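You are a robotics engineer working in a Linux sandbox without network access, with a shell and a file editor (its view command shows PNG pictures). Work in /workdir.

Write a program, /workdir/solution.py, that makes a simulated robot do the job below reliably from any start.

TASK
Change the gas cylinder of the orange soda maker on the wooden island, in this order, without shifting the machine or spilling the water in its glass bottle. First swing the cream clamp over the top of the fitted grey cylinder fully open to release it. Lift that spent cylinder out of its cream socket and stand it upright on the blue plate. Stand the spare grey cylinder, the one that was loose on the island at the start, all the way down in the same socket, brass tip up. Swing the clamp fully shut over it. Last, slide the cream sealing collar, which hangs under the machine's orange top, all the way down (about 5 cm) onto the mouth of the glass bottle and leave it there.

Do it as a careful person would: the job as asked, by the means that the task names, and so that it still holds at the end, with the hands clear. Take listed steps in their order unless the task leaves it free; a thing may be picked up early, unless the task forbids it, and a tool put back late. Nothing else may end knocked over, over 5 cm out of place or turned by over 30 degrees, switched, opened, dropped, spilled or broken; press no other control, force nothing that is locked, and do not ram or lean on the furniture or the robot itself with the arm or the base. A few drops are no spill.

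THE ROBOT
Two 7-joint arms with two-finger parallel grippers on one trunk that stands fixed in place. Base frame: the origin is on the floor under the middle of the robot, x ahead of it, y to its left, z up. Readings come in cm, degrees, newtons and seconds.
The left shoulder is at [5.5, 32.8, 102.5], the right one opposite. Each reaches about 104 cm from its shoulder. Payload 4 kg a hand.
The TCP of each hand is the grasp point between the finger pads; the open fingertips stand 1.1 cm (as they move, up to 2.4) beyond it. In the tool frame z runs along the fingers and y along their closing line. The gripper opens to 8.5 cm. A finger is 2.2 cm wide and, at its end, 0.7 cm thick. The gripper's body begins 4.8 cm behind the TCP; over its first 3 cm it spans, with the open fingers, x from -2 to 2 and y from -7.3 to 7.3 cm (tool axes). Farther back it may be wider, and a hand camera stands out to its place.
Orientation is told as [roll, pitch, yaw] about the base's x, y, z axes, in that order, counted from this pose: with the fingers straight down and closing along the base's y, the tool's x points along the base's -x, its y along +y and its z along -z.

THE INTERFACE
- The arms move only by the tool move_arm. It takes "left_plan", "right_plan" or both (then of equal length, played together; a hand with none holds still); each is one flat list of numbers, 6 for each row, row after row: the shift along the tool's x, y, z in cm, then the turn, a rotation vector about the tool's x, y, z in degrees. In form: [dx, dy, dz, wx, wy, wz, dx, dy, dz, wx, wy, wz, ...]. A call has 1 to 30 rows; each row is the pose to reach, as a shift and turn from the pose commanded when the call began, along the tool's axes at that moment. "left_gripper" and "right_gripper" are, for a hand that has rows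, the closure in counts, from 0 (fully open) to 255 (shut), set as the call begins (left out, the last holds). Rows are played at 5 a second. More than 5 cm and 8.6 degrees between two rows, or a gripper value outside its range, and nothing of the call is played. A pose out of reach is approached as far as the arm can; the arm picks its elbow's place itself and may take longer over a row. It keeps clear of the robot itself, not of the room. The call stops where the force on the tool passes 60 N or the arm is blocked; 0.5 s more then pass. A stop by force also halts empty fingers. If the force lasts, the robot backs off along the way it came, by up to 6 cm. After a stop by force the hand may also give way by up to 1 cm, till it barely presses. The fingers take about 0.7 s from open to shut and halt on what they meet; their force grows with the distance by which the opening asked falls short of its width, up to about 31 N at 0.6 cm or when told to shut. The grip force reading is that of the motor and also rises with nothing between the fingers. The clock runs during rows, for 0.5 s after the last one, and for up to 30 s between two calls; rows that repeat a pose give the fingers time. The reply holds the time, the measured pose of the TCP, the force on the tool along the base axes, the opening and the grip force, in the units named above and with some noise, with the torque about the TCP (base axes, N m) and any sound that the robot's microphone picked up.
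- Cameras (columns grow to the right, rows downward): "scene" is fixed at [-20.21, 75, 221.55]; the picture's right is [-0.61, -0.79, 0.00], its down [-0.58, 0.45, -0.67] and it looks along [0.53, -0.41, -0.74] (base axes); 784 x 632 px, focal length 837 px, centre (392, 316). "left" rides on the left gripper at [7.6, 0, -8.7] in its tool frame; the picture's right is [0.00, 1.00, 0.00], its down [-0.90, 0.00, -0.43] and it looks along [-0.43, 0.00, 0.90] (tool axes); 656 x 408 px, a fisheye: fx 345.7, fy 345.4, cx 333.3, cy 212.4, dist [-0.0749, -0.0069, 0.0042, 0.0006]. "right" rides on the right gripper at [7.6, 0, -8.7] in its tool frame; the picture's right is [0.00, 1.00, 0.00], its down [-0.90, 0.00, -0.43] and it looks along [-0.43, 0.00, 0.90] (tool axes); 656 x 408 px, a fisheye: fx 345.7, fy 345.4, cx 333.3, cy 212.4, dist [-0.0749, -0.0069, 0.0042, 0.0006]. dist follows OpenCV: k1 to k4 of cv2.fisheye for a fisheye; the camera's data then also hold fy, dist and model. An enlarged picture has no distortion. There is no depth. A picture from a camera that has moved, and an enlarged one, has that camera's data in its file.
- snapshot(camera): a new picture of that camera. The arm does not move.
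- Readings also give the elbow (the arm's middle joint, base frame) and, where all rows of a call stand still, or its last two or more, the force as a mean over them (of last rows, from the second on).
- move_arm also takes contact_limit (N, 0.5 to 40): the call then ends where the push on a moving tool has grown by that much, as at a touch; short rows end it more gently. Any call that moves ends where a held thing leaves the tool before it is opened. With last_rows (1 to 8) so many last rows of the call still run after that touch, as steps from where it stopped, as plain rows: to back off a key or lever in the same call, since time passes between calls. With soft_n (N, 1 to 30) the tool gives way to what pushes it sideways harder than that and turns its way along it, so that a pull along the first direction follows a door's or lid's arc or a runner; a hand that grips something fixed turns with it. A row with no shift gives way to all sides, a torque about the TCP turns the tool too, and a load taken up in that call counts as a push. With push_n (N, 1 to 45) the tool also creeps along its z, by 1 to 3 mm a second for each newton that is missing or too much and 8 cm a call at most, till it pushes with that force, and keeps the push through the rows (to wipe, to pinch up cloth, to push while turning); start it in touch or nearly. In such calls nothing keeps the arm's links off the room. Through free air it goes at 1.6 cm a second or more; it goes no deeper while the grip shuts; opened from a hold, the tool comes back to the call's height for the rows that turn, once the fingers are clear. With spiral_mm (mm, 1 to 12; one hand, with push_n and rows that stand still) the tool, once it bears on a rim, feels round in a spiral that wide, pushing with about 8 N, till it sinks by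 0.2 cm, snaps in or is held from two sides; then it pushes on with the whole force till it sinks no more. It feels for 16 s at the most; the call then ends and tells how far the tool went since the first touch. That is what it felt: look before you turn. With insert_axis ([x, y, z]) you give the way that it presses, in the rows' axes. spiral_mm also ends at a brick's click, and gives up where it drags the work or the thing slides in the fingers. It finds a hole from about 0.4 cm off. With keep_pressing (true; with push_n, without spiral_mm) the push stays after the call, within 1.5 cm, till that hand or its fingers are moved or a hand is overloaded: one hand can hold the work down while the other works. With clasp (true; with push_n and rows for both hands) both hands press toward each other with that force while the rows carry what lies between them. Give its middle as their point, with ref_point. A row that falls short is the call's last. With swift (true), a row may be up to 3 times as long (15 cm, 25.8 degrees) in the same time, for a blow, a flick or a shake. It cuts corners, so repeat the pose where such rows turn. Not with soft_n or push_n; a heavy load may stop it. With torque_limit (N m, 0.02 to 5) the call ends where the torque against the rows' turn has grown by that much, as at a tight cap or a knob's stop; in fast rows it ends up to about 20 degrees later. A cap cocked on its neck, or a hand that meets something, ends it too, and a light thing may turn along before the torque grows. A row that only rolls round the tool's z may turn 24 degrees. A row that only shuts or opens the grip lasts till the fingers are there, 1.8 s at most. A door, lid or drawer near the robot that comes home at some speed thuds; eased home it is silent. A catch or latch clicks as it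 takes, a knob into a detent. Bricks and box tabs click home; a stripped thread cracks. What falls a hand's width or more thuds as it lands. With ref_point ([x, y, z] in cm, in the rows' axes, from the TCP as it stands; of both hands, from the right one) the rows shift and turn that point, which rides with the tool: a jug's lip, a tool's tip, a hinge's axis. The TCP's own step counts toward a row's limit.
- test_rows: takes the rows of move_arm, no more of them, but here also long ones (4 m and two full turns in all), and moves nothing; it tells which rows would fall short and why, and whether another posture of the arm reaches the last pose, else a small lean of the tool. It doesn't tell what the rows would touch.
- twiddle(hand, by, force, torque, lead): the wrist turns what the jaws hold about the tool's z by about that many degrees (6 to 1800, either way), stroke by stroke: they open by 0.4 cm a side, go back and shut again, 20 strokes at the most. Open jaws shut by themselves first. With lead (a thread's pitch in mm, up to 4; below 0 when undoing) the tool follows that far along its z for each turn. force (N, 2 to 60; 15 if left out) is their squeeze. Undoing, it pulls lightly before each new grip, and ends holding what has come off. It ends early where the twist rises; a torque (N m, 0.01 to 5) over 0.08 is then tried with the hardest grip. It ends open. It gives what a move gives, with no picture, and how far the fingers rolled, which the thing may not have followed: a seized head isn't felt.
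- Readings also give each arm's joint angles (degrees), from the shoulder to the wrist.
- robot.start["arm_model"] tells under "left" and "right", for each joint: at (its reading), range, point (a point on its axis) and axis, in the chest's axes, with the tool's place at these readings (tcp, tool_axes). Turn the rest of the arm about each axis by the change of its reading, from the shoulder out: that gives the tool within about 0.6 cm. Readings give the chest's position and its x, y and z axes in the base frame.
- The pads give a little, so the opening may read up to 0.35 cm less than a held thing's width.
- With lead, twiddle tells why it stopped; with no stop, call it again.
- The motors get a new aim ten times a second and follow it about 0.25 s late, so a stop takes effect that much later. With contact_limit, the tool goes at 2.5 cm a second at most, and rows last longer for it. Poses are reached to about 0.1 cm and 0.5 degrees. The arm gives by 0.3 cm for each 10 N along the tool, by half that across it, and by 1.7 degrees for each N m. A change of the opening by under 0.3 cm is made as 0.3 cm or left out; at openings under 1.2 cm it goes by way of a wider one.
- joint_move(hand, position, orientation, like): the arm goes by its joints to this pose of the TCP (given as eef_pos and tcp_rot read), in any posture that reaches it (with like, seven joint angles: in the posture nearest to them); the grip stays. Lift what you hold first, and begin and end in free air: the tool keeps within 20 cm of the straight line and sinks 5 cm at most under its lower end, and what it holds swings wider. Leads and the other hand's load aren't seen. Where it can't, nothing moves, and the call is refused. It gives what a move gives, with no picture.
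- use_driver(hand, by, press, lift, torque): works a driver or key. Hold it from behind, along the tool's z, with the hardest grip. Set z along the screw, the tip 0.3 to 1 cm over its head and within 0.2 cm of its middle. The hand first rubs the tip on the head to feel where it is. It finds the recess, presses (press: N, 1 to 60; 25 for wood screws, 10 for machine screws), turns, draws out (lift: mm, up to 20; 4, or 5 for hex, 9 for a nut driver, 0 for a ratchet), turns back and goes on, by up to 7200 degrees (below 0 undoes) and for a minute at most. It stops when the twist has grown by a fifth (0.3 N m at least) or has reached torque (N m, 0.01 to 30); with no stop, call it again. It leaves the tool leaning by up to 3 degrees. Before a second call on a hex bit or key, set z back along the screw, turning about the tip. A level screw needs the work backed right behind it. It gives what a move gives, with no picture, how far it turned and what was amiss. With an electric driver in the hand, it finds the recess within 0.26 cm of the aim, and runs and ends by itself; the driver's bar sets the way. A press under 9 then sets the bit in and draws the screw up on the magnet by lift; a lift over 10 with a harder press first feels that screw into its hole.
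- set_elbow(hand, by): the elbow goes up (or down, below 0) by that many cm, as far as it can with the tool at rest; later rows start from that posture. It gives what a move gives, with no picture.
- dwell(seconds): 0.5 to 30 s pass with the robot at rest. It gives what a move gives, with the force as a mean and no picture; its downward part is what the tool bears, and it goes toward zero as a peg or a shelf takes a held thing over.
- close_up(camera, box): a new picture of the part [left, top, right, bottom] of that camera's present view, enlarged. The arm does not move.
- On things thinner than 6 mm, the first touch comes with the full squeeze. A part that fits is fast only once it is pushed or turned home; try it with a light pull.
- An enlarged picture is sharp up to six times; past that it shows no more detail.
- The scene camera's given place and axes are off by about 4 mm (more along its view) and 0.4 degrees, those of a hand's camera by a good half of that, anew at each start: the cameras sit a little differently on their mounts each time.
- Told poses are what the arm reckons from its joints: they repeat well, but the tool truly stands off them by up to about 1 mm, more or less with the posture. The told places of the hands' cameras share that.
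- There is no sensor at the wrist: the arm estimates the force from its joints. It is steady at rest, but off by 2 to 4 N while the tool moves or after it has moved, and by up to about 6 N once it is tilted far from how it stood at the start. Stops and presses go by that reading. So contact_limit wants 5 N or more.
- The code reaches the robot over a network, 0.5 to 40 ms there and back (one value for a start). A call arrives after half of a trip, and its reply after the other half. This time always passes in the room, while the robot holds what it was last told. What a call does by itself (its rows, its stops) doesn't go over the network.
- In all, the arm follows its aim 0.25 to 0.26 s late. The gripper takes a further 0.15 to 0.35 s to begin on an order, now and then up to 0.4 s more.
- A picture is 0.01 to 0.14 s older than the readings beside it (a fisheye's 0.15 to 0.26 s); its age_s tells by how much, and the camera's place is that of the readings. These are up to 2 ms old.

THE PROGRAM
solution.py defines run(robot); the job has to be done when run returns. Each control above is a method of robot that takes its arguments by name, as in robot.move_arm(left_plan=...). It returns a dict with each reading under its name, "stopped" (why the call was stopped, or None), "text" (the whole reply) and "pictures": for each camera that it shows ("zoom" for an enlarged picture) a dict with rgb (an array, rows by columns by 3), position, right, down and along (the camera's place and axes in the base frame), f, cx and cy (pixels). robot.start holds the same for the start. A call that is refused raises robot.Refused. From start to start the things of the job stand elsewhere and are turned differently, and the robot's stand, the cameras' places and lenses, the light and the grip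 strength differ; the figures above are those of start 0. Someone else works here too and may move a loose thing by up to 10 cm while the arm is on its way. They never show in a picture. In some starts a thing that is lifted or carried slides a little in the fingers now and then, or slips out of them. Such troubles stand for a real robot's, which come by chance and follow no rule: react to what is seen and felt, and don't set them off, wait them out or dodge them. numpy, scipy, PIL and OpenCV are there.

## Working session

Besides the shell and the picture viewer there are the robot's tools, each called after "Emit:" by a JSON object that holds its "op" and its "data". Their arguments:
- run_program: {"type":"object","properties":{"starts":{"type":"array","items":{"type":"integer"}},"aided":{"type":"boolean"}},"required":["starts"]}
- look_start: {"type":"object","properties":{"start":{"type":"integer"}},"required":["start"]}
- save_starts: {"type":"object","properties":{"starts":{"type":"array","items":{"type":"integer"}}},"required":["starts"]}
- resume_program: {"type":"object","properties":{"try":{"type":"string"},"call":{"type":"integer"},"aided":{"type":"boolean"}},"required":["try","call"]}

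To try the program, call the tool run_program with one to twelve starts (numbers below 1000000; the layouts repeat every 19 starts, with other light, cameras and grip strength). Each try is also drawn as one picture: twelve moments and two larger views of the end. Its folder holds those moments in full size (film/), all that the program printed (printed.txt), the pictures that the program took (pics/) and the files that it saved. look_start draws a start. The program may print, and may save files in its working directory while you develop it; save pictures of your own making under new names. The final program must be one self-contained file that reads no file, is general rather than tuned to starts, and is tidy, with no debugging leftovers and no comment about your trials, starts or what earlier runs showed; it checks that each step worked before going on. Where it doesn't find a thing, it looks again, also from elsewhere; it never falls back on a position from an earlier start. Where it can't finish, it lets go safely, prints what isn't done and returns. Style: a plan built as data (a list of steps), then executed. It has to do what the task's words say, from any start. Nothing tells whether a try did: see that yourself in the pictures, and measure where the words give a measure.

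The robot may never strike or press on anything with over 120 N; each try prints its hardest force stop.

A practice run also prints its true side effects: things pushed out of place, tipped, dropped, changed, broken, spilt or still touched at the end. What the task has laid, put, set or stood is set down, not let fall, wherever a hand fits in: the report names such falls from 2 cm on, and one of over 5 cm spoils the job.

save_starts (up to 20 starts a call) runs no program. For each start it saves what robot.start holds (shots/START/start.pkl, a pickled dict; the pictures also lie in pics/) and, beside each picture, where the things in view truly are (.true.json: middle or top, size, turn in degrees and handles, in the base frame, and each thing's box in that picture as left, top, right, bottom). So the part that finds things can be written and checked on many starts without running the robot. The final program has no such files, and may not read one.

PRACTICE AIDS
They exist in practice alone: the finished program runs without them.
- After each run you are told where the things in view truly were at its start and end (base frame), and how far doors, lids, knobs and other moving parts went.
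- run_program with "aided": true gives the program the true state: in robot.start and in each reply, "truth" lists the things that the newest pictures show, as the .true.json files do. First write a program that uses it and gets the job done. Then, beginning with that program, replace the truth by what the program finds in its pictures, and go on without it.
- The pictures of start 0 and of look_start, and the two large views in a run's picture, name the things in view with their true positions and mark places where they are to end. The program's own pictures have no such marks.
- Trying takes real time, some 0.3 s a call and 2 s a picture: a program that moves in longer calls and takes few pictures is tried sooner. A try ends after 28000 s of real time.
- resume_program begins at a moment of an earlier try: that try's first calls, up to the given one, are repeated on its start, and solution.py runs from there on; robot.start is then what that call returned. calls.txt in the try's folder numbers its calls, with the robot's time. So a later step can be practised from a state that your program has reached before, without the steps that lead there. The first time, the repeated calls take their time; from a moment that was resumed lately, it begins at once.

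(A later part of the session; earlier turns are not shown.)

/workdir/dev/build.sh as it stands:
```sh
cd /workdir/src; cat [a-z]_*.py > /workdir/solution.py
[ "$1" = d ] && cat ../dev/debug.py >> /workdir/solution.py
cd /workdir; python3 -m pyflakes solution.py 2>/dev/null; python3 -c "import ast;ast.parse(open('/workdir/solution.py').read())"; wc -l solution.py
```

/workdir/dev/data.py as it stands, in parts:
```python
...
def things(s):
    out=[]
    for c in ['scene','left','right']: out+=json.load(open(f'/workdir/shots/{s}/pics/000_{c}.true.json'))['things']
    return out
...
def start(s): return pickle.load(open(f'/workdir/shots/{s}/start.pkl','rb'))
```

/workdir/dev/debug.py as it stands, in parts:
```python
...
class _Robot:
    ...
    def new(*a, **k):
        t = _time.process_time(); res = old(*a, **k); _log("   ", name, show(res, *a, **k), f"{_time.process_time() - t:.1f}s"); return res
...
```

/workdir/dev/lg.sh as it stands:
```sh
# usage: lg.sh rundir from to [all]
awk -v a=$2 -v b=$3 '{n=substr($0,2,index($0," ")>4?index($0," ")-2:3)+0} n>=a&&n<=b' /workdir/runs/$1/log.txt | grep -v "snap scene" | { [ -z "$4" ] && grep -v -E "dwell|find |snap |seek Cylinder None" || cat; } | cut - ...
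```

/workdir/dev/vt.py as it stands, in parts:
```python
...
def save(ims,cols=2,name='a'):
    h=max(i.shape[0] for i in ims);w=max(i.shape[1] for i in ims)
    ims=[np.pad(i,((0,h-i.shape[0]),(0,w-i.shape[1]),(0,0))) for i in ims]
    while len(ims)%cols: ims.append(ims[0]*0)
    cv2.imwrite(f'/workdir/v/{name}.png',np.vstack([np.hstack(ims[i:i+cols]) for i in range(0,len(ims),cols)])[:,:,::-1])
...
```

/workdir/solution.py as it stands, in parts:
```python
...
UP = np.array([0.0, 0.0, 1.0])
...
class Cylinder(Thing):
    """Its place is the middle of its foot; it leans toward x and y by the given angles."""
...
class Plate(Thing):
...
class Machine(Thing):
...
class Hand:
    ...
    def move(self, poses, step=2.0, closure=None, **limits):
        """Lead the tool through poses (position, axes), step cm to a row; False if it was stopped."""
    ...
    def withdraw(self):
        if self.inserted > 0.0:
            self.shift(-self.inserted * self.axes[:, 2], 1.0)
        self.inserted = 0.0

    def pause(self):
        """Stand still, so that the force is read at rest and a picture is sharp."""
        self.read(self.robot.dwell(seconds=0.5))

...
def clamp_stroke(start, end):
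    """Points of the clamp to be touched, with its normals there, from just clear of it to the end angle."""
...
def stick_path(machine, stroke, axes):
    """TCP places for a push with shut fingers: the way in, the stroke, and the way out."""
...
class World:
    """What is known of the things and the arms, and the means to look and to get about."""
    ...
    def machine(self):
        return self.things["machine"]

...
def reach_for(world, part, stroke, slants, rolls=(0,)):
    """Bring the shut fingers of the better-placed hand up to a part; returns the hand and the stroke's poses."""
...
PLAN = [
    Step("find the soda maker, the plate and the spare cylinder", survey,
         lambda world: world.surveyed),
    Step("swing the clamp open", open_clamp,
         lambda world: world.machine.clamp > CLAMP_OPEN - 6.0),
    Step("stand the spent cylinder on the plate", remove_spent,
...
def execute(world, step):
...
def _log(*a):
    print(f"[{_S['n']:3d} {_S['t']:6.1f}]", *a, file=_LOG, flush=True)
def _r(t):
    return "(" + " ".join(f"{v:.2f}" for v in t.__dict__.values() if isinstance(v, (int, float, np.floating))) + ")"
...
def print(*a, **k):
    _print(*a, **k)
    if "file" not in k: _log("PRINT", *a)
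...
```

```bash
cd /workdir && python3 - <<'E'
from PIL import Image, ImageDraw
rows={240:[206,209,212,216],244:[197,201,205,208],229:[206,210,214,217]}
W,H=492,306
im=Image.new('RGB',(W*4,H*3))
for r,(s,ns) in enumerate(rows.items()):
    for c,n in enumerate(ns):
        p=Image.open(f'runs/032_start{s}/pics/{n:03d}_right.png').convert('RGB').resize((W,H))
        ImageDraw.Draw(p).text((200,5),f'{s} #{n}',fill='yellow')
        im.paste(p,(c*W,r*H))
im.save('/tmp/m032.png')
E
W=230 sh dev/lg.sh 033_start240 205 232; grep -o -E "^\[[ 0-9.]+\].*(collar [0-9.]+)" runs/033_start240/log.txt | tail -3 | cut -c1-250
```

```text
[206  254.4] move_arm r 8 {'contact_limit': 7.0} [67.35, 13.22, 115.84] [33.9, 90.0, -55.9] F [-1.4, 0.1, -10.6] gap 5.85 q [ -5  64 -54  56 130 -53 -76] 
[208  255.5]     check hold (19.40 -0.00 -0.03 0.00) last (19.79 -0.00 0.10 0.10) 98/12 ref (19.42 -0.00 0.13 0.16) foot [67.34 13.19 96.47] unloaded 1.3 0.1s
[211  256.8]     check hold (19.40 -0.00 -0.03 0.00) last (19.78 -0.00 0.11 0.10) 99/11 ref (19.79 -0.00 0.13 0.16) foot [67.34 13.18 96.47] unloaded 1.3 0.1s
[213  259.9] move_arm r 11  [65.8, 13.31, 116.31] [87.4, 82.0, -2.1] F [0.0, 1.1, -9.3] gap 5.85 q [ -7  63 -56  60 130 -51 -68] 
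[214  262.3] move_arm r 13 {'contact_limit': 5.0} [65.82, 13.3, 115.18] [90.9, 82.1, 1.3] F [0.3, -0.7, -12.8] gap 5.85 q [ -7  64 -56  61 129 -50 -66] ["stopped in row 10 (right hand): the force on the tool changed by as much as 
[215  264.2] move_arm r 7  [64.82, 13.19, 115.18] [91.3, 81.9, 1.7] F [-0.4, -1.5, -9.5] gap 5.85 q [ -8  63 -57  64 128 -49 -64] 
[216  265.2] move_arm r 2  [64.6, 13.19, 115.22] [91.2, 81.8, 1.6] F [0.2, -0.3, -11.1] gap 5.85 q [ -8  63 -57  64 128 -49 -63] 
[217  266.9] move_arm r 2  [64.42, 13.17, 115.13] [92.0, 81.3, 2.2] F [2.4, -1.1, -9.9] gap 5.85 q [ -8  63 -58  65 128 -48 -62] 
[218  269.8] move_arm r 12  [67.29, 13.3, 114.64] [-20.3, 90.0, -109.8] F [1.7, -1.5, -11.5] gap 5.85 q [ -5  64 -53  57 128 -54 -74] 
[219  271.7] move_arm r 3  [67.72, 13.37, 114.29] [-81.5, 89.3, -171.0] F [-2.3, -0.6, -11.1] gap 5.85 q [ -4  65 -52  55 128 -54 -75] 
[220  275.0] move_arm r 15 {'contact_limit': 6.0} [67.55, 13.35, 112.19] [-112.2, 90.0, 158.3] F [1.4, -0.4, -8.1] gap 5.85 q [ -5  67 -54  57 129 -53 -72] ["stopped in row 14 (right hand): the force on the tool changed by as much
[222  276.0]     check hold (19.40 -0.00 -0.03 0.00) last (19.80 -0.00 0.12 0.10) 97/12 ref (19.79 -0.00 0.13 0.16) foot [67.53 13.32 92.79] unloaded 1.3 0.1s
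[223  277.2] move_arm r 3  [67.51, 13.34, 112.19] [-149.1, 90.0, 121.3] F [2.4, 0.2, -4.8] gap 5.85 q [ -5  67 -54  57 129 -52 -72] 
[224  278.4] move_arm r 3  [67.53, 13.32, 112.18] [-143.0, 90.0, 127.4] F [1.8, -0.2, -2.4] gap 5.85 q [ -5  67 -54  57 129 -53 -72] 
[226  279.4]     check hold (19.40 -0.00 -0.03 0.00) last (19.79 -0.00 0.11 0.10) 98/11 ref (19.79 -0.00 0.13 0.16) foot [67.51 13.31 92.78] unloaded 1.3 0.0s
[227  283.4] move_arm r 8 {'right_gripper': 0} [67.54, 13.32, 112.1] [-135.3, 89.9, 135.2] F [-1.7, 0.0, 2.3] gap 8.5 q [ -5  67 -54  57 128 -53 -72] 
[228  286.1] move_arm r 11  [67.53, 3.31, 111.89] [107.8, 89.8, 18.0] F [-2.1, 0.0, -0.3] gap 8.5 q [-16  65 -53  63 129 -60 -70] 
[231  287.1] PRINT Done: stand the spare cylinder in the socket.
[231  287.1]     plan_push 33 merit 4.11 z [0.99 0.17 0.  ] q [ 44.  -1.   0. 117. -72. -58.  59.] 0.1s
[231  287.1]     plan_push -33 merit 4.11 z [0.99 0.17 0.  ] q [  67.   29.   -0.   77.  100.   58. -109.] 0.1s
[232  290.9] move_arm r 8 {'right_gripper': 255} [67.53, 3.31, 111.88] [107.3, 89.8, 17.5] F [-1.4, 0.3, 0.1] gap 0.0 q [-16  65 -53  63 129 -60 -70] 
[232  290.9]     route 4 1.6s
[325  407.8]   snap left clamp -0.0 cyl[42.4, 51.7, 106.5]/0 plate[42.2, 52.0, 92.1] cyl[67.7, 12.7, 107.8]/0 collar 5.3
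[327  409.4]   snap left clamp -0.0 cyl[42.4, 51.7, 106.5]/0 plate[42.2, 52.0, 92.1] cyl[67.7, 12.7, 107.8]/0 collar 5.3
[333  416.0]   snap left clamp -0.0 cyl[42.4, 51.7, 106.5]/0 plate[42.2, 52.0, 92.1] cyl[67.7, 12.7, 107.8]/0 collar 5.3
```

View /tmp/m032.png

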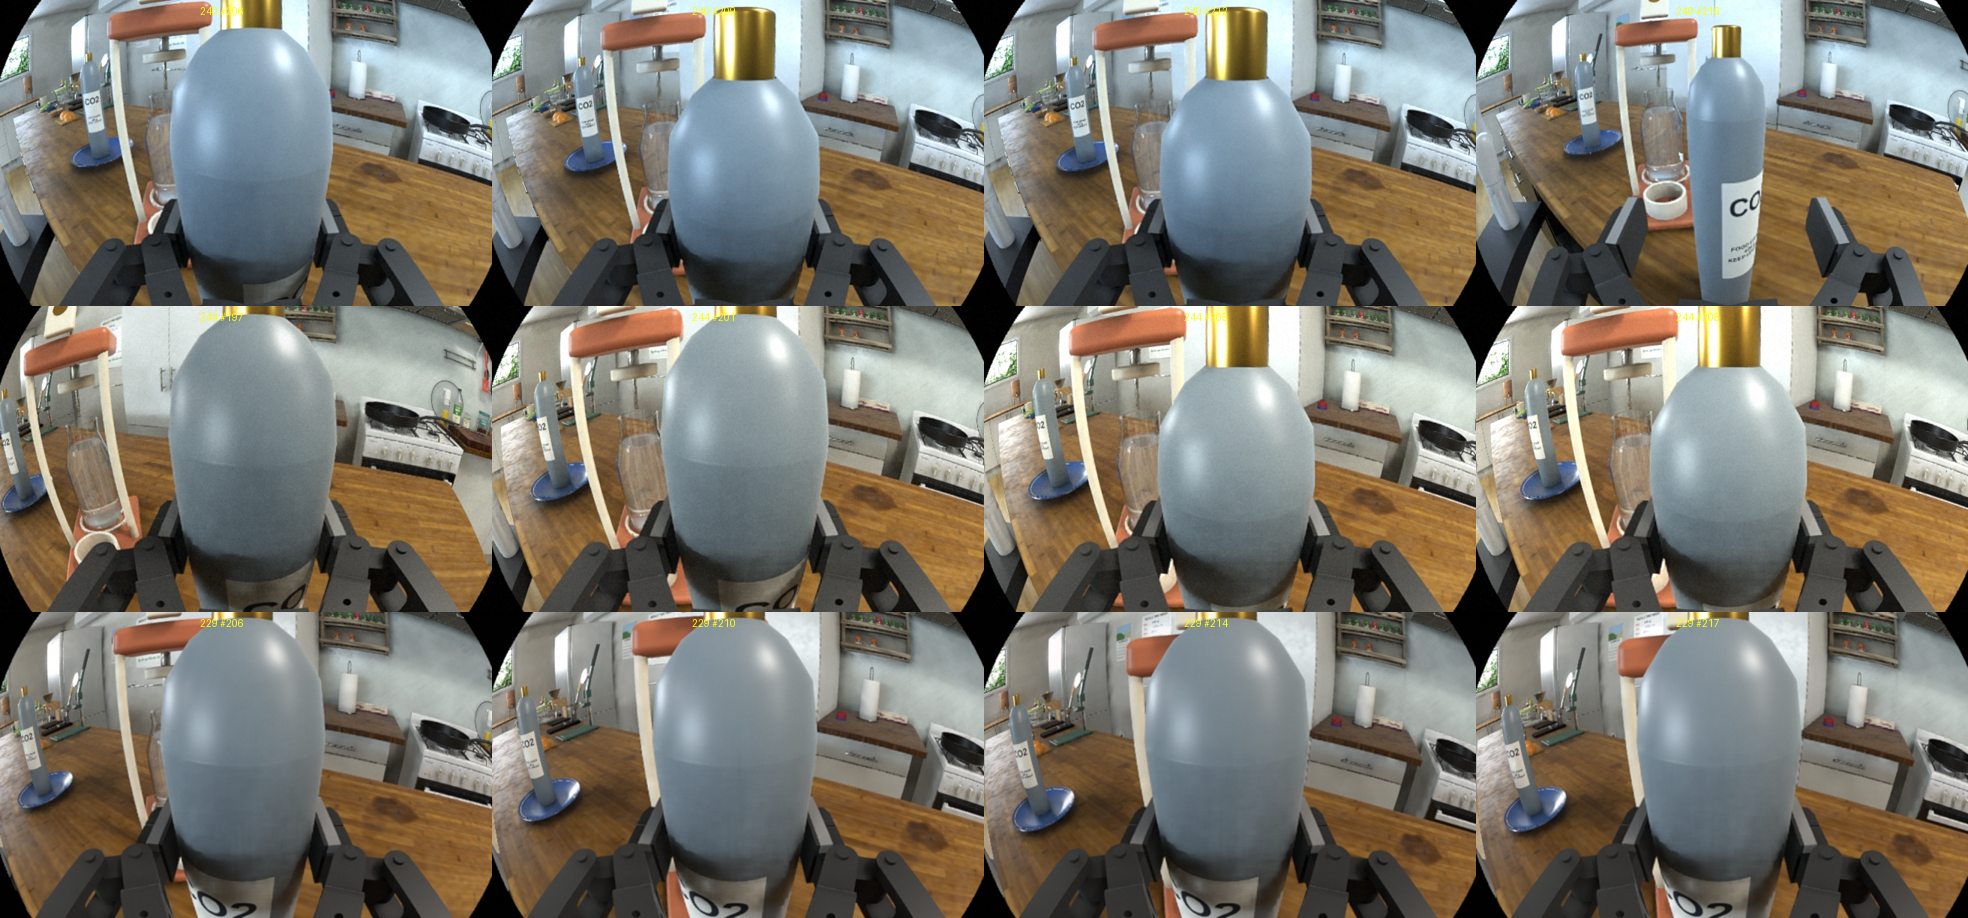

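```bash
cd /workdir && grep -E "snap (left|right)|find machine" runs/033_start240/log.txt | awk '{n=substr($0,2,3)+0} n>=195' | cut -c1-170 | awk '!seen[substr($0,14)]++' | head -60; W=200 sh dev/lg.sh 033_start240 258 275;  W=200 sh dev/lg.sh 033_start240 305 325
```

```text
[196  239.5]   snap right clamp 100.0 cyl[42.4, 51.7, 106.5]/0 plate[42.2, 52.0, 92.1] cyl[74.3, -6.4, 107.4]/0 collar 0.05
[197  239.5]     find machine (67.83 13.29 90.43 91.68 98.64 0.00) 242/38 d31 0.1s
[200  245.7]   snap right clamp 100.0 cyl[42.4, 51.7, 106.5]/0 plate[42.2, 52.0, 92.1] cyl[69.2, 0.1, 107.7]/0 collar 0.05
[201  245.7]     find machine (67.73 13.23 90.41 91.26 98.64 0.00) 92/9 d25 0.1s
[204  251.2]   snap right clamp 100.0 cyl[42.4, 51.7, 106.5]/0 plate[42.2, 52.0, 92.1] cyl[67.7, 6.9, 111.7]/0 collar 0.05
[205  251.2]     find machine (68.04 13.14 91.03 90.29 98.64 0.00) 231/43 d160 0.1s
[208  255.5]   snap right clamp 100.0 cyl[42.4, 51.7, 106.5]/0 plate[42.2, 52.0, 92.1] cyl[67.3, 12.8, 111.5]/0 collar 0.05
[209  255.5]     find machine (67.68 13.22 90.41 90.81 98.64 0.00) 132/32 d19 0.1s
[212  256.8]     find machine (67.51 13.22 90.42 89.69 98.64 0.00) 129/34 d19 0.1s
[222  276.0]   snap right clamp 100.0 cyl[42.4, 51.7, 106.5]/0 plate[42.2, 52.0, 92.1] cyl[67.6, 12.9, 107.8]/0 collar 0.05
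[226  279.4]   snap right clamp 100.0 cyl[42.4, 51.7, 106.5]/0 plate[42.2, 52.0, 92.1] cyl[67.5, 12.9, 107.8]/0 collar 0.05
[230  287.1]   snap right clamp 100.0 cyl[42.4, 51.7, 106.5]/0 plate[42.2, 52.0, 92.1] cyl[67.6, 12.9, 107.8]/0 bay[67.5, 12.8, 92.8] collar 0.05
[231  287.1]     find machine (67.50 13.25 90.39 89.91 98.64 0.00) 508/54 d23 0.2s
[235  293.5]     find machine (67.52 13.24 90.38 89.92 98.64 0.00) 318/17 d23 0.1s
[241  299.8]     find machine (68.05 12.63 90.92 89.80 98.64 0.00) 111/2 d27 0.1s
[245  303.1]     find machine (68.01 13.10 91.01 90.13 98.64 0.00) 226/43 d161 0.1s
[250  308.4]     find machine (68.01 13.10 91.01 90.14 98.64 0.00) 227/42 d161 0.1s
[254  311.6]     find machine (68.21 12.86 90.42 89.80 98.64 0.00) 80/31 d38 0.1s
[258  315.4]     find machine (68.02 13.12 91.02 90.14 98.64 0.00) 228/41 d161 0.1s
[278  346.1]   snap right clamp -0.0 cyl[42.4, 51.7, 106.5]/0 plate[42.2, 52.0, 92.1] cyl[67.7, 12.7, 107.8]/0 collar 0.04
[289  367.1]   snap left clamp -0.0 cyl[42.4, 51.7, 106.5]/0 plate[42.2, 52.0, 92.1] cyl[67.7, 12.7, 107.8]/0 collar 0.04
[290  367.1]     find machine (68.25 12.80 90.82 92.08 1.41 0.00) 241/58 d54 0.1s
[294  370.0]     find machine (68.22 12.70 90.91 92.19 1.41 0.00) 256/68 d49 0.1s
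[298  372.9]     find machine (68.18 12.68 91.02 92.20 1.41 0.00) 250/43 d45 0.1s
[302  376.3]     find machine (68.20 12.63 91.00 92.29 1.41 0.00) 236/30 d42 0.1s
[325  407.8]   snap left clamp -0.0 cyl[42.4, 51.7, 106.5]/0 plate[42.2, 52.0, 92.1] cyl[67.7, 12.7, 107.8]/0 collar 5.3
[328  409.4]     find machine (68.20 12.72 90.97 92.11 1.41 5.22) 278/78 d42 0.1s
[334  416.0]     find machine (68.37 12.86 90.76 92.27 1.41 5.22) 238/58 d60 0.1s
[259  319.2] move_arm r 15 {'contact_limit': 8.0} [66.76, 20.4, 130.73] [60.4, 89.8, -109.8] F [-2.3, -0.2, 2.1] gap 0.0 q [  58   38    1   61   98   48 -102] 
[260  325.8] move_arm r 30 {'contact_limit': 30.0} [66.97, 9.35, 127.13] [-85.7, 89.9, 104.2] F [1.7, 0.2, 1.0] gap 0.0 q [  52   27    3   87  115   45 -125] 
[261  326.7] move_arm r 2 {'contact_limit': 30.0} [66.84, 9.13, 126.36] [-90.2, 89.9, 99.7] F [0.0, 0.0, 2.0] gap 0.0 q [  52   27    2   88  116   46 -127] 
[262  327.8] move_arm r 3  [66.83, 9.12, 126.25] [-77.3, 89.9, 112.6] F [0.4, 0.4, 1.8] gap 0.0 q [  52   27    2   88  116   46 -127] 
[263  329.0] move_arm r 3  [66.83, 9.12, 126.02] [-78.0, 89.9, 111.9] F [2.7, 2.4, 1.4] gap 0.0 q [  52   27    2   88  117   46 -128] 
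[264  330.1] move_arm r 3  [66.84, 9.12, 125.92] [-77.8, 89.9, 112.1] F [1.3, 0.0, 0.0] gap 0.0 q [  52   28    2   89  117   46 -128] 
[265  331.2] move_arm r 3  [66.82, 9.12, 125.83] [-86.8, 89.9, 103.1] F [1.6, -0.5, 2.8] gap 0.0 q [  52   28    2   89  117   46 -128] 
[266  332.4] move_arm r 3  [66.81, 9.09, 125.75] [-91.9, 89.9, 98.0] F [0.3, 0.2, 4.0] gap 0.0 q [  52   28    2   89  117   46 -128] 
[267  333.5] move_arm r 3  [66.83, 9.05, 125.64] [-102.8, 89.9, 87.1] F [0.8, 1.6, 5.9] gap 0.0 q [  52   28    2   89  118   46 -129] ['heard: click']
[268  334.6] move_arm r 3  [66.82, 9.04, 125.59] [-108.4, 89.9, 81.5] F [1.1, 1.4, 6.4] gap 0.0 q [  52   28    2   89  118   46 -129] 
[269  335.8] move_arm r 3  [66.83, 9.06, 125.56] [130.9, 89.9, -39.2] F [1.6, 0.7, 6.4] gap 0.0 q [  52   28    2   89  118   46 -128] 
[270  336.9] move_arm r 3  [66.83, 8.95, 125.54] [153.6, 89.8, -16.5] F [-0.2, -1.3, 8.2] gap 0.0 q [  52   28    2   89  118   46 -129] 
[271  338.0] move_arm r 3  [66.83, 8.95, 125.54] [163.5, 89.8, -6.6] F [-0.5, -1.6, 9.2] gap 0.0 q [  52   28    2   89  118   47 -129] 
[272  339.2] move_arm r 3  [66.82, 8.9, 125.51] [169.3, 89.7, -0.8] F [-0.5, -2.0, 10.0] gap 0.0 q [  52   28    2   90  118   47 -129] 
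[273  340.3] move_arm r 3  [66.82, 8.77, 125.48] [-176.0, 89.6, 13.8] F [-0.3, -2.9, 11.3] gap 0.0 q [  52   28    2   90  118   47 -130] 
[274  341.4] move_arm r 3  [66.86, 9.14, 126.28] [76.1, 89.8, -93.9] F [2.2, 0.0, 0.8] gap 0.0 q [  52   27    2   88  116   46 -126] 
[275  342.4] move_arm r 2  [66.81, 8.75, 127.38] [76.5, 89.9, -93.5] F [0.1, 0.1, -0.7] gap 0.0 q [  52   26    2   88  115   45 -125] 
[305  385.0] move_arm l 3  [66.72, 32.79, 116.44] [-2.0, 70.9, 117.6] F [-0.6, 4.9, 20.9] gap 0.0 q [-31  34  -5  77 -70  81 109] 
[306  386.1] move_arm l 3  [66.7, 32.81, 116.3] [-1.9, 70.9, 117.6] F [-0.8, 5.2, 21.1] gap 0.0 q [-31  34  -5  77 -70  81 110] 
[307  387.2] move_arm l 3  [66.72, 32.82, 116.18] [-1.9, 70.9, 117.6] F [-0.6, 5.4, 21.3] gap 0.0 q [-31  34  -5  77 -70  81 110] 
[308  388.4] move_arm l 3  [66.71, 32.79, 116.03] [-2.0, 70.9, 117.5] F [-1.3, 5.5, 21.2] gap 0.0 q [-31  34  -5  77 -70  80 110] 
[309  389.5] move_arm l 3  [66.72, 32.81, 115.88] [-2.0, 70.9, 117.5] F [-1.6, 5.6, 20.9] gap 0.0 q [-31  34  -5  77 -70  80 110] 
[310  390.6] move_arm l 3  [66.71, 32.79, 115.77] [-2.0, 70.9, 117.4] F [-2.1, 5.5, 20.7] gap 0.0 q [-31  34  -5  78 -70  80 110] 
[311  391.8] move_arm l 3  [66.73, 32.79, 115.58] [-2.0, 70.9, 117.5] F [-2.0, 5.2, 20.6] gap 0.0 q [-31  34  -5  78 -70  80 110] 
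[312  392.9] move_arm l 3  [66.73, 32.81, 115.39] [-1.9, 70.9, 117.6] F [-2.4, 5.2, 19.9] gap 0.0 q [-31  34  -5  78 -70  80 111] 
[313  394.1] move_arm l 3  [66.73, 32.81, 115.26] [-1.8, 70.9, 117.7] F [-2.2, 5.4, 19.4] gap 0.0 q [-31  34  -5  78 -70  80 111] 
[314  395.2] move_arm l 3  [66.73, 32.82, 115.03] [-1.9, 70.9, 117.7] F [0.7, 5.0, 17.9] gap 0.0 q [-32  34  -5  78 -70  80 111] 
[315  396.3] move_arm l 3  [66.74, 32.79, 114.86] [-1.8, 70.9, 117.7] F [0.5, 4.9, 17.6] gap 0.0 q [-32  35  -5  78 -70  80 112] 
[316  397.4] move_arm l 3  [66.72, 32.77, 114.72] [-2.0, 70.9, 117.6] F [0.4, 5.1, 18.5] gap 0.0 q [-32  35  -5  79 -70  80 112] ['heard: click']
[317  398.6] move_arm l 3  [66.74, 32.78, 114.71] [-2.2, 71.0, 117.4] F [0.3, 5.3, 19.7] gap 0.0 q [-32  35  -5  79 -71  80 112] 
[318  399.7] move_arm l 3  [66.73, 32.78, 114.7] [-2.6, 71.1, 117.0] F [0.3, 5.6, 21.9] gap 0.0 q [-32  35  -5  79 -71  80 112] 
[319  400.8] move_arm l 3  [66.73, 32.78, 114.69] [-2.8, 71.2, 116.9] F [0.4, 5.7, 23.3] gap 0.0 q [-32  35  -5  79 -71  80 112] 
[320  402.0] move_arm l 3  [66.72, 32.78, 114.69] [-3.1, 71.3, 116.5] F [0.3, 6.0, 26.0] gap 0.0 q [-32  35  -5  79 -71  80 113] 
[321  403.1] move_arm l 3  [66.79, 32.79, 114.8] [0.2, 70.0, 119.6] F [-0.4, 3.2, 1.9] gap 0.0 q [-31  35  -5  78 -70  80 110] 
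[322  404.2] move_arm l 3  [66.73, 32.82, 116.52] [0.0, 69.9, 119.4] F [-0.9, 2.7, 1.9] gap 0.0 q [-31  34  -5  76 -69  81 107] 
[323  406.8] move_arm l 10  [62.15, 40.73, 119.85] [0.1, 69.9, 119.5] F [0.1, 1.3, 2.7] gap 0.0 q [-39  33  -1  71 -68  93 106] 
[325  407.8]     gauge (68.22 12.70 90.97 92.24 1.41 5.22) 0.5s
[325  407.8] PRINT Done: slide the collar down onto the bottle.
[325  407.8]     route 2 0.0s
```

```bash
cd /workdir && cat dev/hook.py; W=200 sh dev/lg.sh 033_start240 232 259; W=200 sh dev/lg.sh 033_start240 40 51; sed -n 250,262p runs/033_start240/calls.txt
```

```text
# ======== development: things are overlooked for a while, and the job is broken off while a cylinder is held
_H = {"seek": 0, "blind": {}, "done": set()}
_seek = seek
def seek(pictures, thing, area, others):
    if isinstance(thing, Cylinder) and area is WORK_AREA and _H["seek"] < 5:
        _H["seek"] += 1
        _log("HOOK seek would give", _f(_seek(pictures, thing, area, others))); return None
    return _seek(pictures, thing, area, others)
_lk = World.look
def _look(w, hand, needed=None, own=None):
    key = (needed, bool(w.grip))
    if needed and key not in _H["done"] and key != ("machine", False):
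        _H["done"].add(key); _H["blind"][needed] = 2; print("HOOK blind", key)
    return _lk(w, hand, needed, own)
World.look = _look
_fi = World.find
def _find(w, name, *a):
    if _H["blind"].get(name):
        _H["blind"][name] -= 1; return None
    return _fi(w, name, *a)
World.find = _find
_ti = tip_in
def tip_in(grip, foot):
    if grip.world.machine.y < 0: raise ZeroDivisionError("HOOK")
    return _ti(grip, foot)
[232  290.9] move_arm r 8 {'right_gripper': 255} [67.53, 3.31, 111.88] [107.3, 89.8, 17.5] F [-1.4, 0.3, 0.1] gap 0.0 q [-16  65 -53  63 129 -60 -70] 
[232  290.9]     route 4 1.6s
[236  295.4] joint_move r   [74.8, 0.74, 106.73] [18.3, 69.8, -87.6] F [0.5, 0.3, -1.3] gap 0.0 q [-11  55 -39  64 132 -45 -75] 
[237  296.8] joint_move r   [82.48, -8.15, 108.85] [36.4, 55.0, -90.5] F [1.2, 1.1, 1.2] gap 0.0 q [ -7  45 -24  66 132 -31 -79] 
[238  298.7] joint_move r   [85.51, -2.2, 116.55] [52.2, 58.0, -93.4] F [1.3, -1.1, 0.0] gap 0.0 q [ 10  40 -12  67 122  -8 -85] 
[242  302.1] joint_move r   [83.61, 1.7, 127.85] [79.3, 67.3, -83.2] F [1.6, -0.1, 0.5] gap 0.0 q [ 22  35 -11  68 123  18 -97] 
[246  305.3] joint_move r   [76.29, 2.67, 140.35] [142.2, 73.7, -34.0] F [0.7, 0.5, 1.4] gap 0.0 q [  38   30   -2   70  123   42 -111] 
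[247  307.4] joint_move r   [64.73, -0.27, 151.03] [-158.9, 61.6, 12.9] F [2.2, -0.6, 0.6] gap 0.0 q [  54   25    6   71  120   66 -121] 
[251  310.6] joint_move r   [56.24, 19.02, 130.68] [-92.0, 90.0, 97.9] F [1.1, 1.3, 1.7] gap 0.0 q [  67   29    0   77  100   59 -109] 
[255  314.4] move_arm r 10 {'contact_limit': 8.0} [60.45, 19.21, 130.64] [-91.1, 89.9, 98.8] F [0.0, 0.4, -1.1] gap 0.0 q [  63   32    0   72  100   54 -108] 
[259  319.2] move_arm r 15 {'contact_limit': 8.0} [66.76, 20.4, 130.73] [60.4, 89.8, -109.8] F [-2.3, -0.2, 2.1] gap 0.0 q [  58   38    1   61   98   48 -102] 
[ 41   55.3] move_arm l 8 {'contact_limit': 8.0} [60.0, 9.38, 121.02] [-15.6, 90.0, 165.0] F [1.1, 0.0, 2.4] gap 0.0 q [ 47  15   1 120 -56 -60  36] 
[ 45   60.0] move_arm l 14 {'contact_limit': 8.0} [66.5, 9.24, 121.01] [-38.2, 90.0, 142.4] F [1.3, 0.2, 3.3] gap 0.0 q [ 42  20   4 111 -51 -54  35] 
[ 46   66.5] move_arm l 30 {'contact_limit': 40.0} [66.3, 14.73, 131.54] [-21.7, 90.0, 158.8] F [2.2, -0.9, 0.8] gap 0.0 q [ 38   8   7 106 -58 -39  50] 
[ 47   67.9] move_arm l 4 {'contact_limit': 40.0} [66.36, 12.92, 131.69] [-19.1, 90.0, 161.4] F [2.4, -0.1, 1.4] gap 0.0 q [ 40   9   6 104 -61 -40  53] 
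[ 48   70.4] move_arm l 10  [56.52, 12.86, 131.71] [-26.4, 90.0, 154.0] F [3.3, -1.2, 1.7] gap 0.0 q [ 46  -1   0 115 -69 -51  58] 
[ 50   71.4]     gauge None 0.4s
[ 51   71.4]     gauge (68.07 13.09 91.00 90.58 98.64 0.00) 0.6s
[ 51   71.4] PRINT Done: swing the clamp open.
[ 51   71.4]     plan_transfer spent left sw 30.0 cost 182 [67.78 12.99 96.8 ] 60 > [42.7 52.  94.1] 78 room 1.2 tq 31.1 final True 4.1s
[ 51   71.4]     plan_transfer spent left sw 30.0 cost 182 [67.78 12.99 96.8 ] 60 > [42.7 52.  94.1] 78 room 1.2 tq 31.1 final True 4.2s
[ 51   71.4]     route 4 0.3s
250 308.5 s snapshot
251 310.6 s joint_move
252 311.6 s dwell
253 311.6 s snapshot
254 311.7 s snapshot
255 314.4 s move_arm
256 315.4 s dwell
257 315.5 s snapshot
258 315.5 s snapshot
259 319.2 s move_arm
260 325.8 s move_arm
261 326.7 s move_arm
262 327.8 s move_arm
```

```bash
cd /workdir && sh dev/build.sh d && cat >> solution.py <<'E'


def _truth(robot):
    d = robot._r.snapshot(camera="scene")
    return " ".join(f"{t['name'][11:]} {t.get('centre', t.get('top'))} {t.get('turn', t.get('yaw'))} {t.get('now')}" for t in d["truth"] if t["name"].startswith("soda maker") and "button" not in t["name"])
def _main(robot):
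    robot._r.start.setdefault("arm_model", None)
    import pickle
    print(list(robot.start.keys())[:40])
    w = World(robot)
    w.things = {"machine": Machine(67.51, 13.24, 91.0, 89.92, 98.64, 0.0), "plate": Plate(42.7, 52.0), "spent": Cylinder(42.7, 52.0, 91.5)}
    w.things["spare"] = w.machine.fitted
    h = w.hands[1]
    path = stick_path(w.machine, clamp_stroke(98.64, 5.0), h.axes)
    _log(path)
    axes = h.axes
    _log(_truth(robot))
    for a, b in zip(path[3:-5], path[4:-4]):
        for s in (0.5, 1.0):
            h.move([(a + s * (b - a), axes)] * 2, 0.5, contact_limit=30.0)
            _log(_truth(robot))
    c = h.clicks
    for _ in range(14):
        h.move([(h.position - 0.15 * UP, h.axes)] * 3)
        _log(_truth(robot))
_run = _main
E
```

```text
1741 solution.py
```

Emit:
{"op": "resume_program", "data": {"try": "033_start240", "call": 259, "aided": true}}

```text
start 240: the program ran to its end; ended at 360 s after 69 calls; force stops 0; side effects: soda maker clamp is still touched; picture: runs/034_start240/film.png
truly, at the start (base frame, cm): soda maker cylinder clamp middle [67.5, 12.5, 123.7], turned to -0.0 degrees (shut 0.0, open 100.0); soda gas cylinder middle [67.5, 12.8, 107.8], turned 0.0 degrees; side plate middle [42.2, 52.0, 92.1], turned 14.0 degrees; soda gas cylinder middle [74.1, -6.4, 106.0], turned 37.0 degrees; soda maker cylinder bay top [67.5, 12.8, 92.8], turned -180.0 degrees; soda maker sealing head middle [67.5, 26.0, 117.4], slid to 0.06 (shut 0.0, open 5.3); soda maker middle [67.5, 19.8, 107.7], turned -180.0 degrees; soda carafe middle [67.5, 25.0, 101.9], turned -135.0 degrees; soda maker gas button middle [67.5, 24.0, 124.8], slid to -0.0 (shut 0.0, open 0.3)
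truly, at the end (base frame, cm): soda maker cylinder clamp middle [67.5, 12.2, 123.7], turned to -0.0 degrees (shut 0.0, open 100.0); soda gas cylinder middle [42.4, 51.7, 106.5], turned 21.0 degrees; side plate middle [42.2, 52.0, 92.1], turned 14.0 degrees; soda gas cylinder middle [67.6, 12.7, 107.7], turned 56.0 degrees; soda maker sealing head middle [67.5, 25.7, 117.4], slid to 0.04 (shut 0.0, open 5.3); soda maker gas button middle [67.5, 23.7, 124.9], slid to -0.0 (shut 0.0, open 0.3); soda maker middle [67.5, 19.6, 107.8], turned 180.0 degrees; soda carafe middle [67.5, 24.9, 102.0], turned -135.0 degrees
truly, parts that move: soda maker cylinder clamp turns from 0 (shut) to 100 (open) degrees: -0 at the start, -0 to 100 on the way, -0 at the end; soda maker sealing head slides from 0 (shut) to 53 (open) mm: 0.6 at the start, 0.4 to 0.6 on the way, 0.4 at the end; soda maker gas button slides from 0 (shut) to 3 (open) mm: -0 at the start, -0 to -0 on the way, -0 at the end
['stopped', 'text', 'time', 'left_eef_pos', 'left_tcp_rot', 'left_ft_force', 'left_torque', 'left_finger_gap', 'left_finger_force', 'left_joint angles', 'left_elbow', 'right_eef_pos', 'right_tcp_rot', 'right_ft_force', 'right_torque', 'right_finger_gap', 'right_finger_force', 'right_joint angles', 'right_elbow', "right joints allow a turn about the tool's z of", 'chest position', 'chest axes', 'truth', 'pictures', 'arm_model']
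calls 34 t 359.6
```

```bash
cd /workdir && cut -c1-330 runs/034_start240/log.txt | sed -e 's/ gap 0.0 q.*\]//' -e "s/{'contact_limit': 30.0}//"
```

```text
[  0    0.0] PRINT ['stopped', 'text', 'time', 'left_eef_pos', 'left_tcp_rot', 'left_ft_force', 'left_torque', 'left_finger_gap', 'left_finger_force', 'left_joint angles', 'left_elbow', 'right_eef_pos', 'right_tcp_rot', 'right_ft_force', 'right_torque', 'right_finger_gap', 'right_finger_force', 'right_joint angles', 'right_elbow
[  0    0.0] [[ 56.29  19.01 130.71]
 [ 59.74  19.6  130.71]
 [ 63.18  20.2  130.7 ]
 [ 66.14  20.71 130.7 ]
 [ 66.14  19.38 130.9 ]
 [ 66.14  18.07 131.34]
 [ 66.14  16.95 131.57]
 [ 66.13  15.75 131.6 ]
 [ 66.13  14.48 131.39]
 [ 66.13  13.21 130.92]
 [ 66.13  12.01 130.16]
 [ 66.13  10.94 129.13]
 [ 66.13  10.07 127.85]
 [ 66.13   9.48 126.36]
 [ 66.13   9.63 128.16]
 [ 63.17   9.12 128.16]
 [ 59.72   8.53 128.17]
 [ 56.27   7.93 128.17]]
[  0    0.0] cylinder clamp [67.5, 16.6, 128.7] None 100.0 cylinder bay [67.5, 12.8, 92.8] 180.0 None sealing head [67.5, 26.0, 117.4] None 0.04  [67.5, 19.8, 107.7] 180.0 None
[  1  320.4] move_arm r 3  [66.26, 20.03, 130.81] [62.6, 89.7, -107.5] F [1.9, 0.8, -0.4] 
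[  1  320.4] cylinder clamp [67.5, 16.6, 128.7] None 99.8 cylinder bay [67.5, 12.8, 92.8] 180.0 None sealing head [67.5, 26.0, 117.4] None 0.04  [67.5, 19.8, 107.7] 180.0 None
[  2  321.6] move_arm r 3  [66.17, 19.43, 130.91] [60.5, 89.7, -109.6] F [0.5, 0.8, -1.0] 
[  2  321.6] cylinder clamp [67.5, 16.6, 128.7] None 99.8 cylinder bay [67.5, 12.8, 92.8] 180.0 None sealing head [67.5, 26.0, 117.4] None 0.04  [67.5, 19.8, 107.7] 180.0 None
[  3  322.8] move_arm r 3  [66.09, 18.64, 131.14] [66.6, 89.8, -103.5] F [0.1, 2.4, -1.3] 
[  3  322.8] cylinder clamp [67.5, 15.9, 128.6] None 99.6 cylinder bay [67.5, 12.8, 92.7] 180.0 None sealing head [67.5, 25.5, 117.5] None 0.04  [67.5, 19.5, 107.8] 180.0 None
[  4  324.0] move_arm r 3  [66.06, 18.34, 131.1] [57.5, 89.6, -112.6] F [1.2, 2.5, -0.5] 
[  4  324.0] cylinder clamp [67.5, 15.7, 128.6] None 97.5 cylinder bay [67.5, 12.8, 92.7] 180.0 None sealing head [67.5, 25.5, 117.5] None 0.04  [67.5, 19.5, 107.8] 180.0 None
[  5  325.3] move_arm r 3  [66.26, 17.25, 131.69] [-65.2, 90.0, 124.2] F [0.4, 2.1, 0.5] 
[  5  325.3] cylinder clamp [67.5, 15.3, 128.4] None 81.5 cylinder bay [67.5, 12.8, 92.8] 180.0 None sealing head [67.5, 26.0, 117.4] None 0.04  [67.5, 19.8, 107.7] 180.0 None
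[  6  326.3] move_arm r 2  [66.12, 16.97, 131.52] [-58.2, 90.0, 131.7] F [0.0, 2.5, 0.8] 
[  6  326.3] cylinder clamp [67.5, 15.1, 128.4] None 79.9 cylinder bay [67.5, 12.8, 92.8] 180.0 None sealing head [67.5, 26.0, 117.4] None 0.04  [67.5, 19.8, 107.7] 180.0 None
[  7  327.5] move_arm r 3  [66.15, 16.36, 131.56] [-59.5, 89.9, 130.4] F [0.2, 2.7, -0.4] 
[  7  327.5] cylinder clamp [67.5, 14.8, 128.2] None 74.4 cylinder bay [67.5, 12.8, 92.8] 180.0 None sealing head [67.5, 26.0, 117.4] None 0.04  [67.5, 19.8, 107.7] 180.0 None
[  8  328.7] move_arm r 3  [66.15, 15.74, 131.61] [57.0, 89.6, -113.1] F [2.4, 2.8, -0.3] 
[  8  328.7] cylinder clamp [67.5, 14.5, 128.1] None 69.8 cylinder bay [67.5, 12.8, 92.8] 180.0 None sealing head [67.5, 26.0, 117.4] None 0.04  [67.5, 19.8, 107.7] 180.0 None
[  9  329.9] move_arm r 3  [66.13, 15.14, 131.58] [58.6, 89.6, -111.5] F [0.4, 0.1, -1.2] 
[  9  329.9] cylinder clamp [67.5, 14.2, 127.9] None 65.1 cylinder bay [67.5, 12.8, 92.8] 180.0 None sealing head [67.5, 26.0, 117.4] None 0.04  [67.5, 19.8, 107.7] 180.0 None
[ 10  331.1] move_arm r 3  [66.06, 14.46, 131.38] [-177.2, 89.9, 12.3] F [0.9, 1.2, 0.2] 
[ 10  331.1] cylinder clamp [67.5, 13.9, 127.6] None 59.6 cylinder bay [67.5, 12.8, 92.8] 180.0 None sealing head [67.5, 26.0, 117.4] None 0.04  [67.5, 19.8, 107.7] 180.0 None
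[ 11  332.3] move_arm r 3  [66.19, 13.74, 131.15] [105.6, 89.7, -64.6] F [1.0, 1.6, 2.7] 
[ 11  332.3] cylinder clamp [67.5, 13.6, 127.3] None 53.6 cylinder bay [67.5, 12.8, 92.8] 180.0 None sealing head [67.5, 26.0, 117.4] None 0.04  [67.5, 19.8, 107.7] 180.0 None
[ 12  333.4] move_arm r 3  [66.15, 13.32, 130.9] [27.2, 89.6, -142.9] F [0.6, 0.0, 0.9] 
[ 12  333.4] cylinder clamp [67.5, 13.4, 127.1] None 49.9 cylinder bay [67.5, 12.8, 92.8] 180.0 None sealing head [67.5, 26.0, 117.4] None 0.04  [67.5, 19.8, 107.7] 180.0 None
[ 13  334.7] move_arm r 3  [66.13, 12.63, 130.55] [100.0, 89.7, -70.1] F [1.0, 0.5, 0.0] 
[ 13  334.7] cylinder clamp [67.5, 13.2, 126.8] None 44.4 cylinder bay [67.5, 12.8, 92.8] 180.0 None sealing head [67.5, 26.0, 117.4] None 0.04  [67.5, 19.8, 107.7] 180.0 None
[ 14  335.9] move_arm r 3  [66.14, 11.97, 130.15] [99.9, 89.7, -70.2] F [0.8, 1.3, 1.6] 
[ 14  335.9] cylinder clamp [67.5, 13.0, 126.5] None 39.0 cylinder bay [67.5, 12.8, 92.8] 180.0 None sealing head [67.5, 26.0, 117.4] None 0.04  [67.5, 19.8, 107.7] 180.0 None
[ 15  337.0] move_arm r 3  [66.12, 11.46, 129.65] [-23.6, 89.9, 165.9] F [1.2, 0.9, 0.4] 
[ 15  337.0] cylinder clamp [67.5, 12.8, 126.1] None 34.0 cylinder bay [67.5, 12.8, 92.8] 180.0 None sealing head [67.5, 26.0, 117.4] None 0.04  [67.5, 19.8, 107.7] 180.0 None
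[ 16  338.2] move_arm r 3  [66.12, 10.97, 129.12] [-21.8, 89.9, 167.7] F [1.1, -0.7, 2.5] 
[ 16  338.2] cylinder clamp [67.5, 12.7, 125.8] None 29.0 cylinder bay [67.5, 12.8, 92.8] 180.0 None sealing head [67.5, 26.0, 117.4] None 0.04  [67.5, 19.8, 107.7] 180.0 None
[ 17  339.4] move_arm r 3  [66.06, 10.51, 128.49] [55.3, 89.5, -114.7] F [0.7, 1.5, 2.0] 
[ 17  339.4] cylinder clamp [67.5, 12.6, 125.4] None 23.0 cylinder bay [67.5, 12.8, 92.8] 180.0 None sealing head [67.5, 26.0, 117.4] None 0.04  [67.5, 19.8, 107.7] 180.0 None
[ 18  340.6] move_arm r 3  [66.12, 10.04, 127.84] [-22.2, 89.9, 167.8] F [0.8, -1.1, 1.8] 
[ 18  340.6] cylinder clamp [67.5, 12.5, 125.0] None 17.0 cylinder bay [67.5, 12.8, 92.8] 180.0 None sealing head [67.5, 26.0, 117.4] None 0.04  [67.5, 19.8, 107.7] 180.0 None
[ 19  341.8] move_arm r 3  [66.19, 9.86, 127.1] [43.5, 89.5, -127.0] F [2.0, 0.5, 0.3] 
[ 19  341.8] cylinder clamp [67.5, 12.5, 124.6] None 11.6 cylinder bay [67.5, 12.8, 92.8] 180.0 None sealing head [67.5, 26.0, 117.4] None 0.04  [67.5, 19.8, 107.7] 180.0 None
[ 20  343.0] move_arm r 3  [66.07, 9.47, 126.34] [167.1, 89.9, -2.9] F [2.5, 0.4, 2.3] 
[ 20  343.0] cylinder clamp [67.5, 12.5, 123.9] None 2.6 cylinder bay [67.5, 12.8, 92.8] 180.0 None sealing head [67.5, 26.0, 117.4] None 0.04  [67.5, 19.8, 107.7] 180.0 None
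[ 21  344.2] move_arm r 3  [66.06, 9.47, 126.25] [166.9, 89.9, -3.1] F [0.6, 1.2, 1.7] 
[ 21  344.2] cylinder clamp [67.5, 12.5, 123.9] None 2.6 cylinder bay [67.5, 12.8, 92.8] 180.0 None sealing head [67.5, 26.0, 117.4] None 0.04  [67.5, 19.8, 107.7] 180.0 None
[ 22  345.4] move_arm r 3  [66.07, 9.46, 126.02] [167.4, 89.9, -2.6] F [0.0, 0.6, 2.3] 
[ 22  345.4] cylinder clamp [67.5, 12.5, 123.9] None 2.6 cylinder bay [67.5, 12.8, 92.8] 180.0 None sealing head [67.5, 26.0, 117.4] None 0.04  [67.5, 19.8, 107.7] 180.0 None
[ 23  346.5] move_arm r 3  [66.05, 9.48, 125.95] [167.7, 89.9, -2.3] F [0.2, -0.7, 1.3] 
[ 23  346.5] cylinder clamp [67.5, 12.5, 123.9] None 2.6 cylinder bay [67.5, 12.8, 92.8] 180.0 None sealing head [67.5, 26.0, 117.4] None 0.04  [67.5, 19.8, 107.7] 180.0 None
[ 24  347.7] move_arm r 3  [66.09, 9.47, 125.87] [172.7, 89.9, 2.7] F [0.9, -1.2, 3.8] 
[ 24  347.7] cylinder clamp [67.5, 12.5, 123.9] None 2.2 cylinder bay [67.5, 12.8, 92.8] 180.0 None sealing head [67.5, 26.0, 117.4] None 0.04  [67.5, 19.8, 107.7] 180.0 None
[ 25  348.9] move_arm r 3  [66.04, 9.44, 125.75] [-179.3, 89.8, 10.7] F [1.3, 0.1, 4.7] 
[ 25  348.9] cylinder clamp [67.5, 12.5, 123.8] None 1.2 cylinder bay [67.5, 12.8, 92.8] 180.0 None sealing head [67.5, 26.0, 117.4] None 0.04  [67.5, 19.8, 107.8] 180.0 None
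[ 26  350.1] move_arm r 3  [66.04, 9.37, 125.67] [-176.7, 89.7, 13.3] F [0.4, 0.3, 5.5] 
[ 26  350.1] cylinder clamp [67.5, 12.5, 123.8] None 0.7 cylinder bay [67.5, 12.8, 92.8] 180.0 None sealing head [67.5, 25.9, 117.4] None 0.04  [67.5, 19.7, 107.8] 180.0 None
[ 27  351.3] move_arm r 3  [66.04, 9.39, 125.64] [-174.9, 89.7, 15.0] F [1.1, 1.8, 7.4]
[ 27  351.3] cylinder clamp [67.5, 12.5, 123.7] None 0.5 cylinder bay [67.5, 12.8, 92.8] 180.0 None sealing head [67.5, 25.9, 117.4] None 0.04  [67.5, 19.8, 107.8] 180.0 None
[ 28  352.5] move_arm r 3  [66.06, 9.37, 125.56] [-176.0, 89.6, 14.0] F [1.3, -0.3, 5.8] 
[ 28  352.5] cylinder clamp [67.5, 12.4, 123.7] None 0.1 cylinder bay [67.5, 12.8, 92.8] 180.0 None sealing head [67.5, 25.9, 117.4] None 0.04  [67.5, 19.7, 107.8] 180.0 None
[ 29  353.7] move_arm r 3  [66.05, 9.37, 125.54] [-171.6, 89.6, 18.4] F [1.2, -0.6, 6.7] 
[ 29  353.7] cylinder clamp [67.5, 12.4, 123.7] None -0.0 cylinder bay [67.5, 12.8, 92.8] 180.0 None sealing head [67.5, 25.9, 117.4] None 0.04  [67.5, 19.7, 107.8] 180.0 None
[ 30  354.9] move_arm r 3  [66.06, 9.29, 125.55] [-165.2, 89.4, 24.7] F [1.0, -1.7, 7.7] 
[ 30  354.9] cylinder clamp [67.5, 12.4, 123.7] None -0.0 cylinder bay [67.5, 12.8, 92.8] 180.0 None sealing head [67.5, 25.9, 117.4] None 0.04  [67.5, 19.7, 107.8] 180.0 None
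[ 31  356.0] move_arm r 3  [66.06, 9.2, 125.55] [-160.2, 89.3, 29.7] F [1.8, -1.6, 9.1] 
[ 31  356.0] cylinder clamp [67.5, 12.3, 123.7] None -0.0 cylinder bay [67.5, 12.8, 92.8] 180.0 None sealing head [67.5, 25.8, 117.4] None 0.04  [67.5, 19.7, 107.8] 180.0 None
[ 32  357.2] move_arm r 3  [66.06, 9.16, 125.54] [-157.6, 89.3, 32.3] F [1.8, -1.8, 10.0] 
[ 32  357.2] cylinder clamp [67.5, 12.3, 123.7] None -0.0 cylinder bay [67.5, 12.8, 92.7] 180.0 None sealing head [67.5, 25.8, 117.4] None 0.04  [67.5, 19.6, 107.8] 180.0 None
[ 33  358.4] move_arm r 3  [66.06, 9.08, 125.5] [-154.8, 89.2, 35.0] F [1.1, -1.7, 12.6] 
[ 33  358.4] cylinder clamp [67.5, 12.2, 123.7] None -0.0 cylinder bay [67.5, 12.8, 92.7] 180.0 None sealing head [67.5, 25.7, 117.4] None 0.04  [67.5, 19.6, 107.8] 180.0 None
[ 34  359.6] move_arm r 3  [66.06, 9.11, 125.51] [-153.9, 89.1, 35.9] F [-0.2, -3.4, 13.0] 
[ 34  359.6] cylinder clamp [67.5, 12.2, 123.7] None -0.0 cylinder bay [67.5, 12.8, 92.7] 180.0 None sealing head [67.5, 25.7, 117.4] None 0.04  [67.5, 19.6, 107.8] 180.0 None
```

```bash
cd /workdir && cat > dev/rock.py <<'E'


def _truth(robot):
    d = robot._r.snapshot(camera="scene")
    t = {t["name"]: t for t in d["truth"]}
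    c = t.get("soda maker cylinder clamp"); m = t.get("soda maker sealing head") or t.get("soda maker gas button")
    return c and c.get("now"), m and np.array(m["centre"]), t.get("soda maker", {}).get("tilt")
def _main(robot):
    w = World(robot)
    for step in PLAN[:2]: execute(w, step)
    hand, poses = reach_for(w, "clamp", clamp_stroke(w.machine.clamp, 5.0), range(-40, 41, 10))
    c0, m0, _ = _truth(robot)
    hand.pause(); f0 = hand.force
    ax = w.machine.axes[:, 0]
    out = []
    path = np.array([hand.position] + [p for p, _ in poses[:3]])
    run = np.r_[0, np.cumsum(np.linalg.norm(np.diff(path, axis=0), axis=1))]
    for s in np.arange(0.9, run[-1], 0.25):
        p = np.array([np.interp(s, run, path[:, k]) for k in range(3)])
        hand.move([(p, poses[0][1])] * 3)
        c, m, t = _truth(robot)
        out.append(f"{c}:{(m0 - m) @ ax:.1f}:{(hand.force - f0) @ ax:.1f}")
        if c is not None and c < 88: break
    print(c0, " ".join(out))
    hand.withdraw()
_run = _main
E
sh dev/build.sh d && cat dev/rock.py >> solution.py
```

```text
1741 solution.py
```

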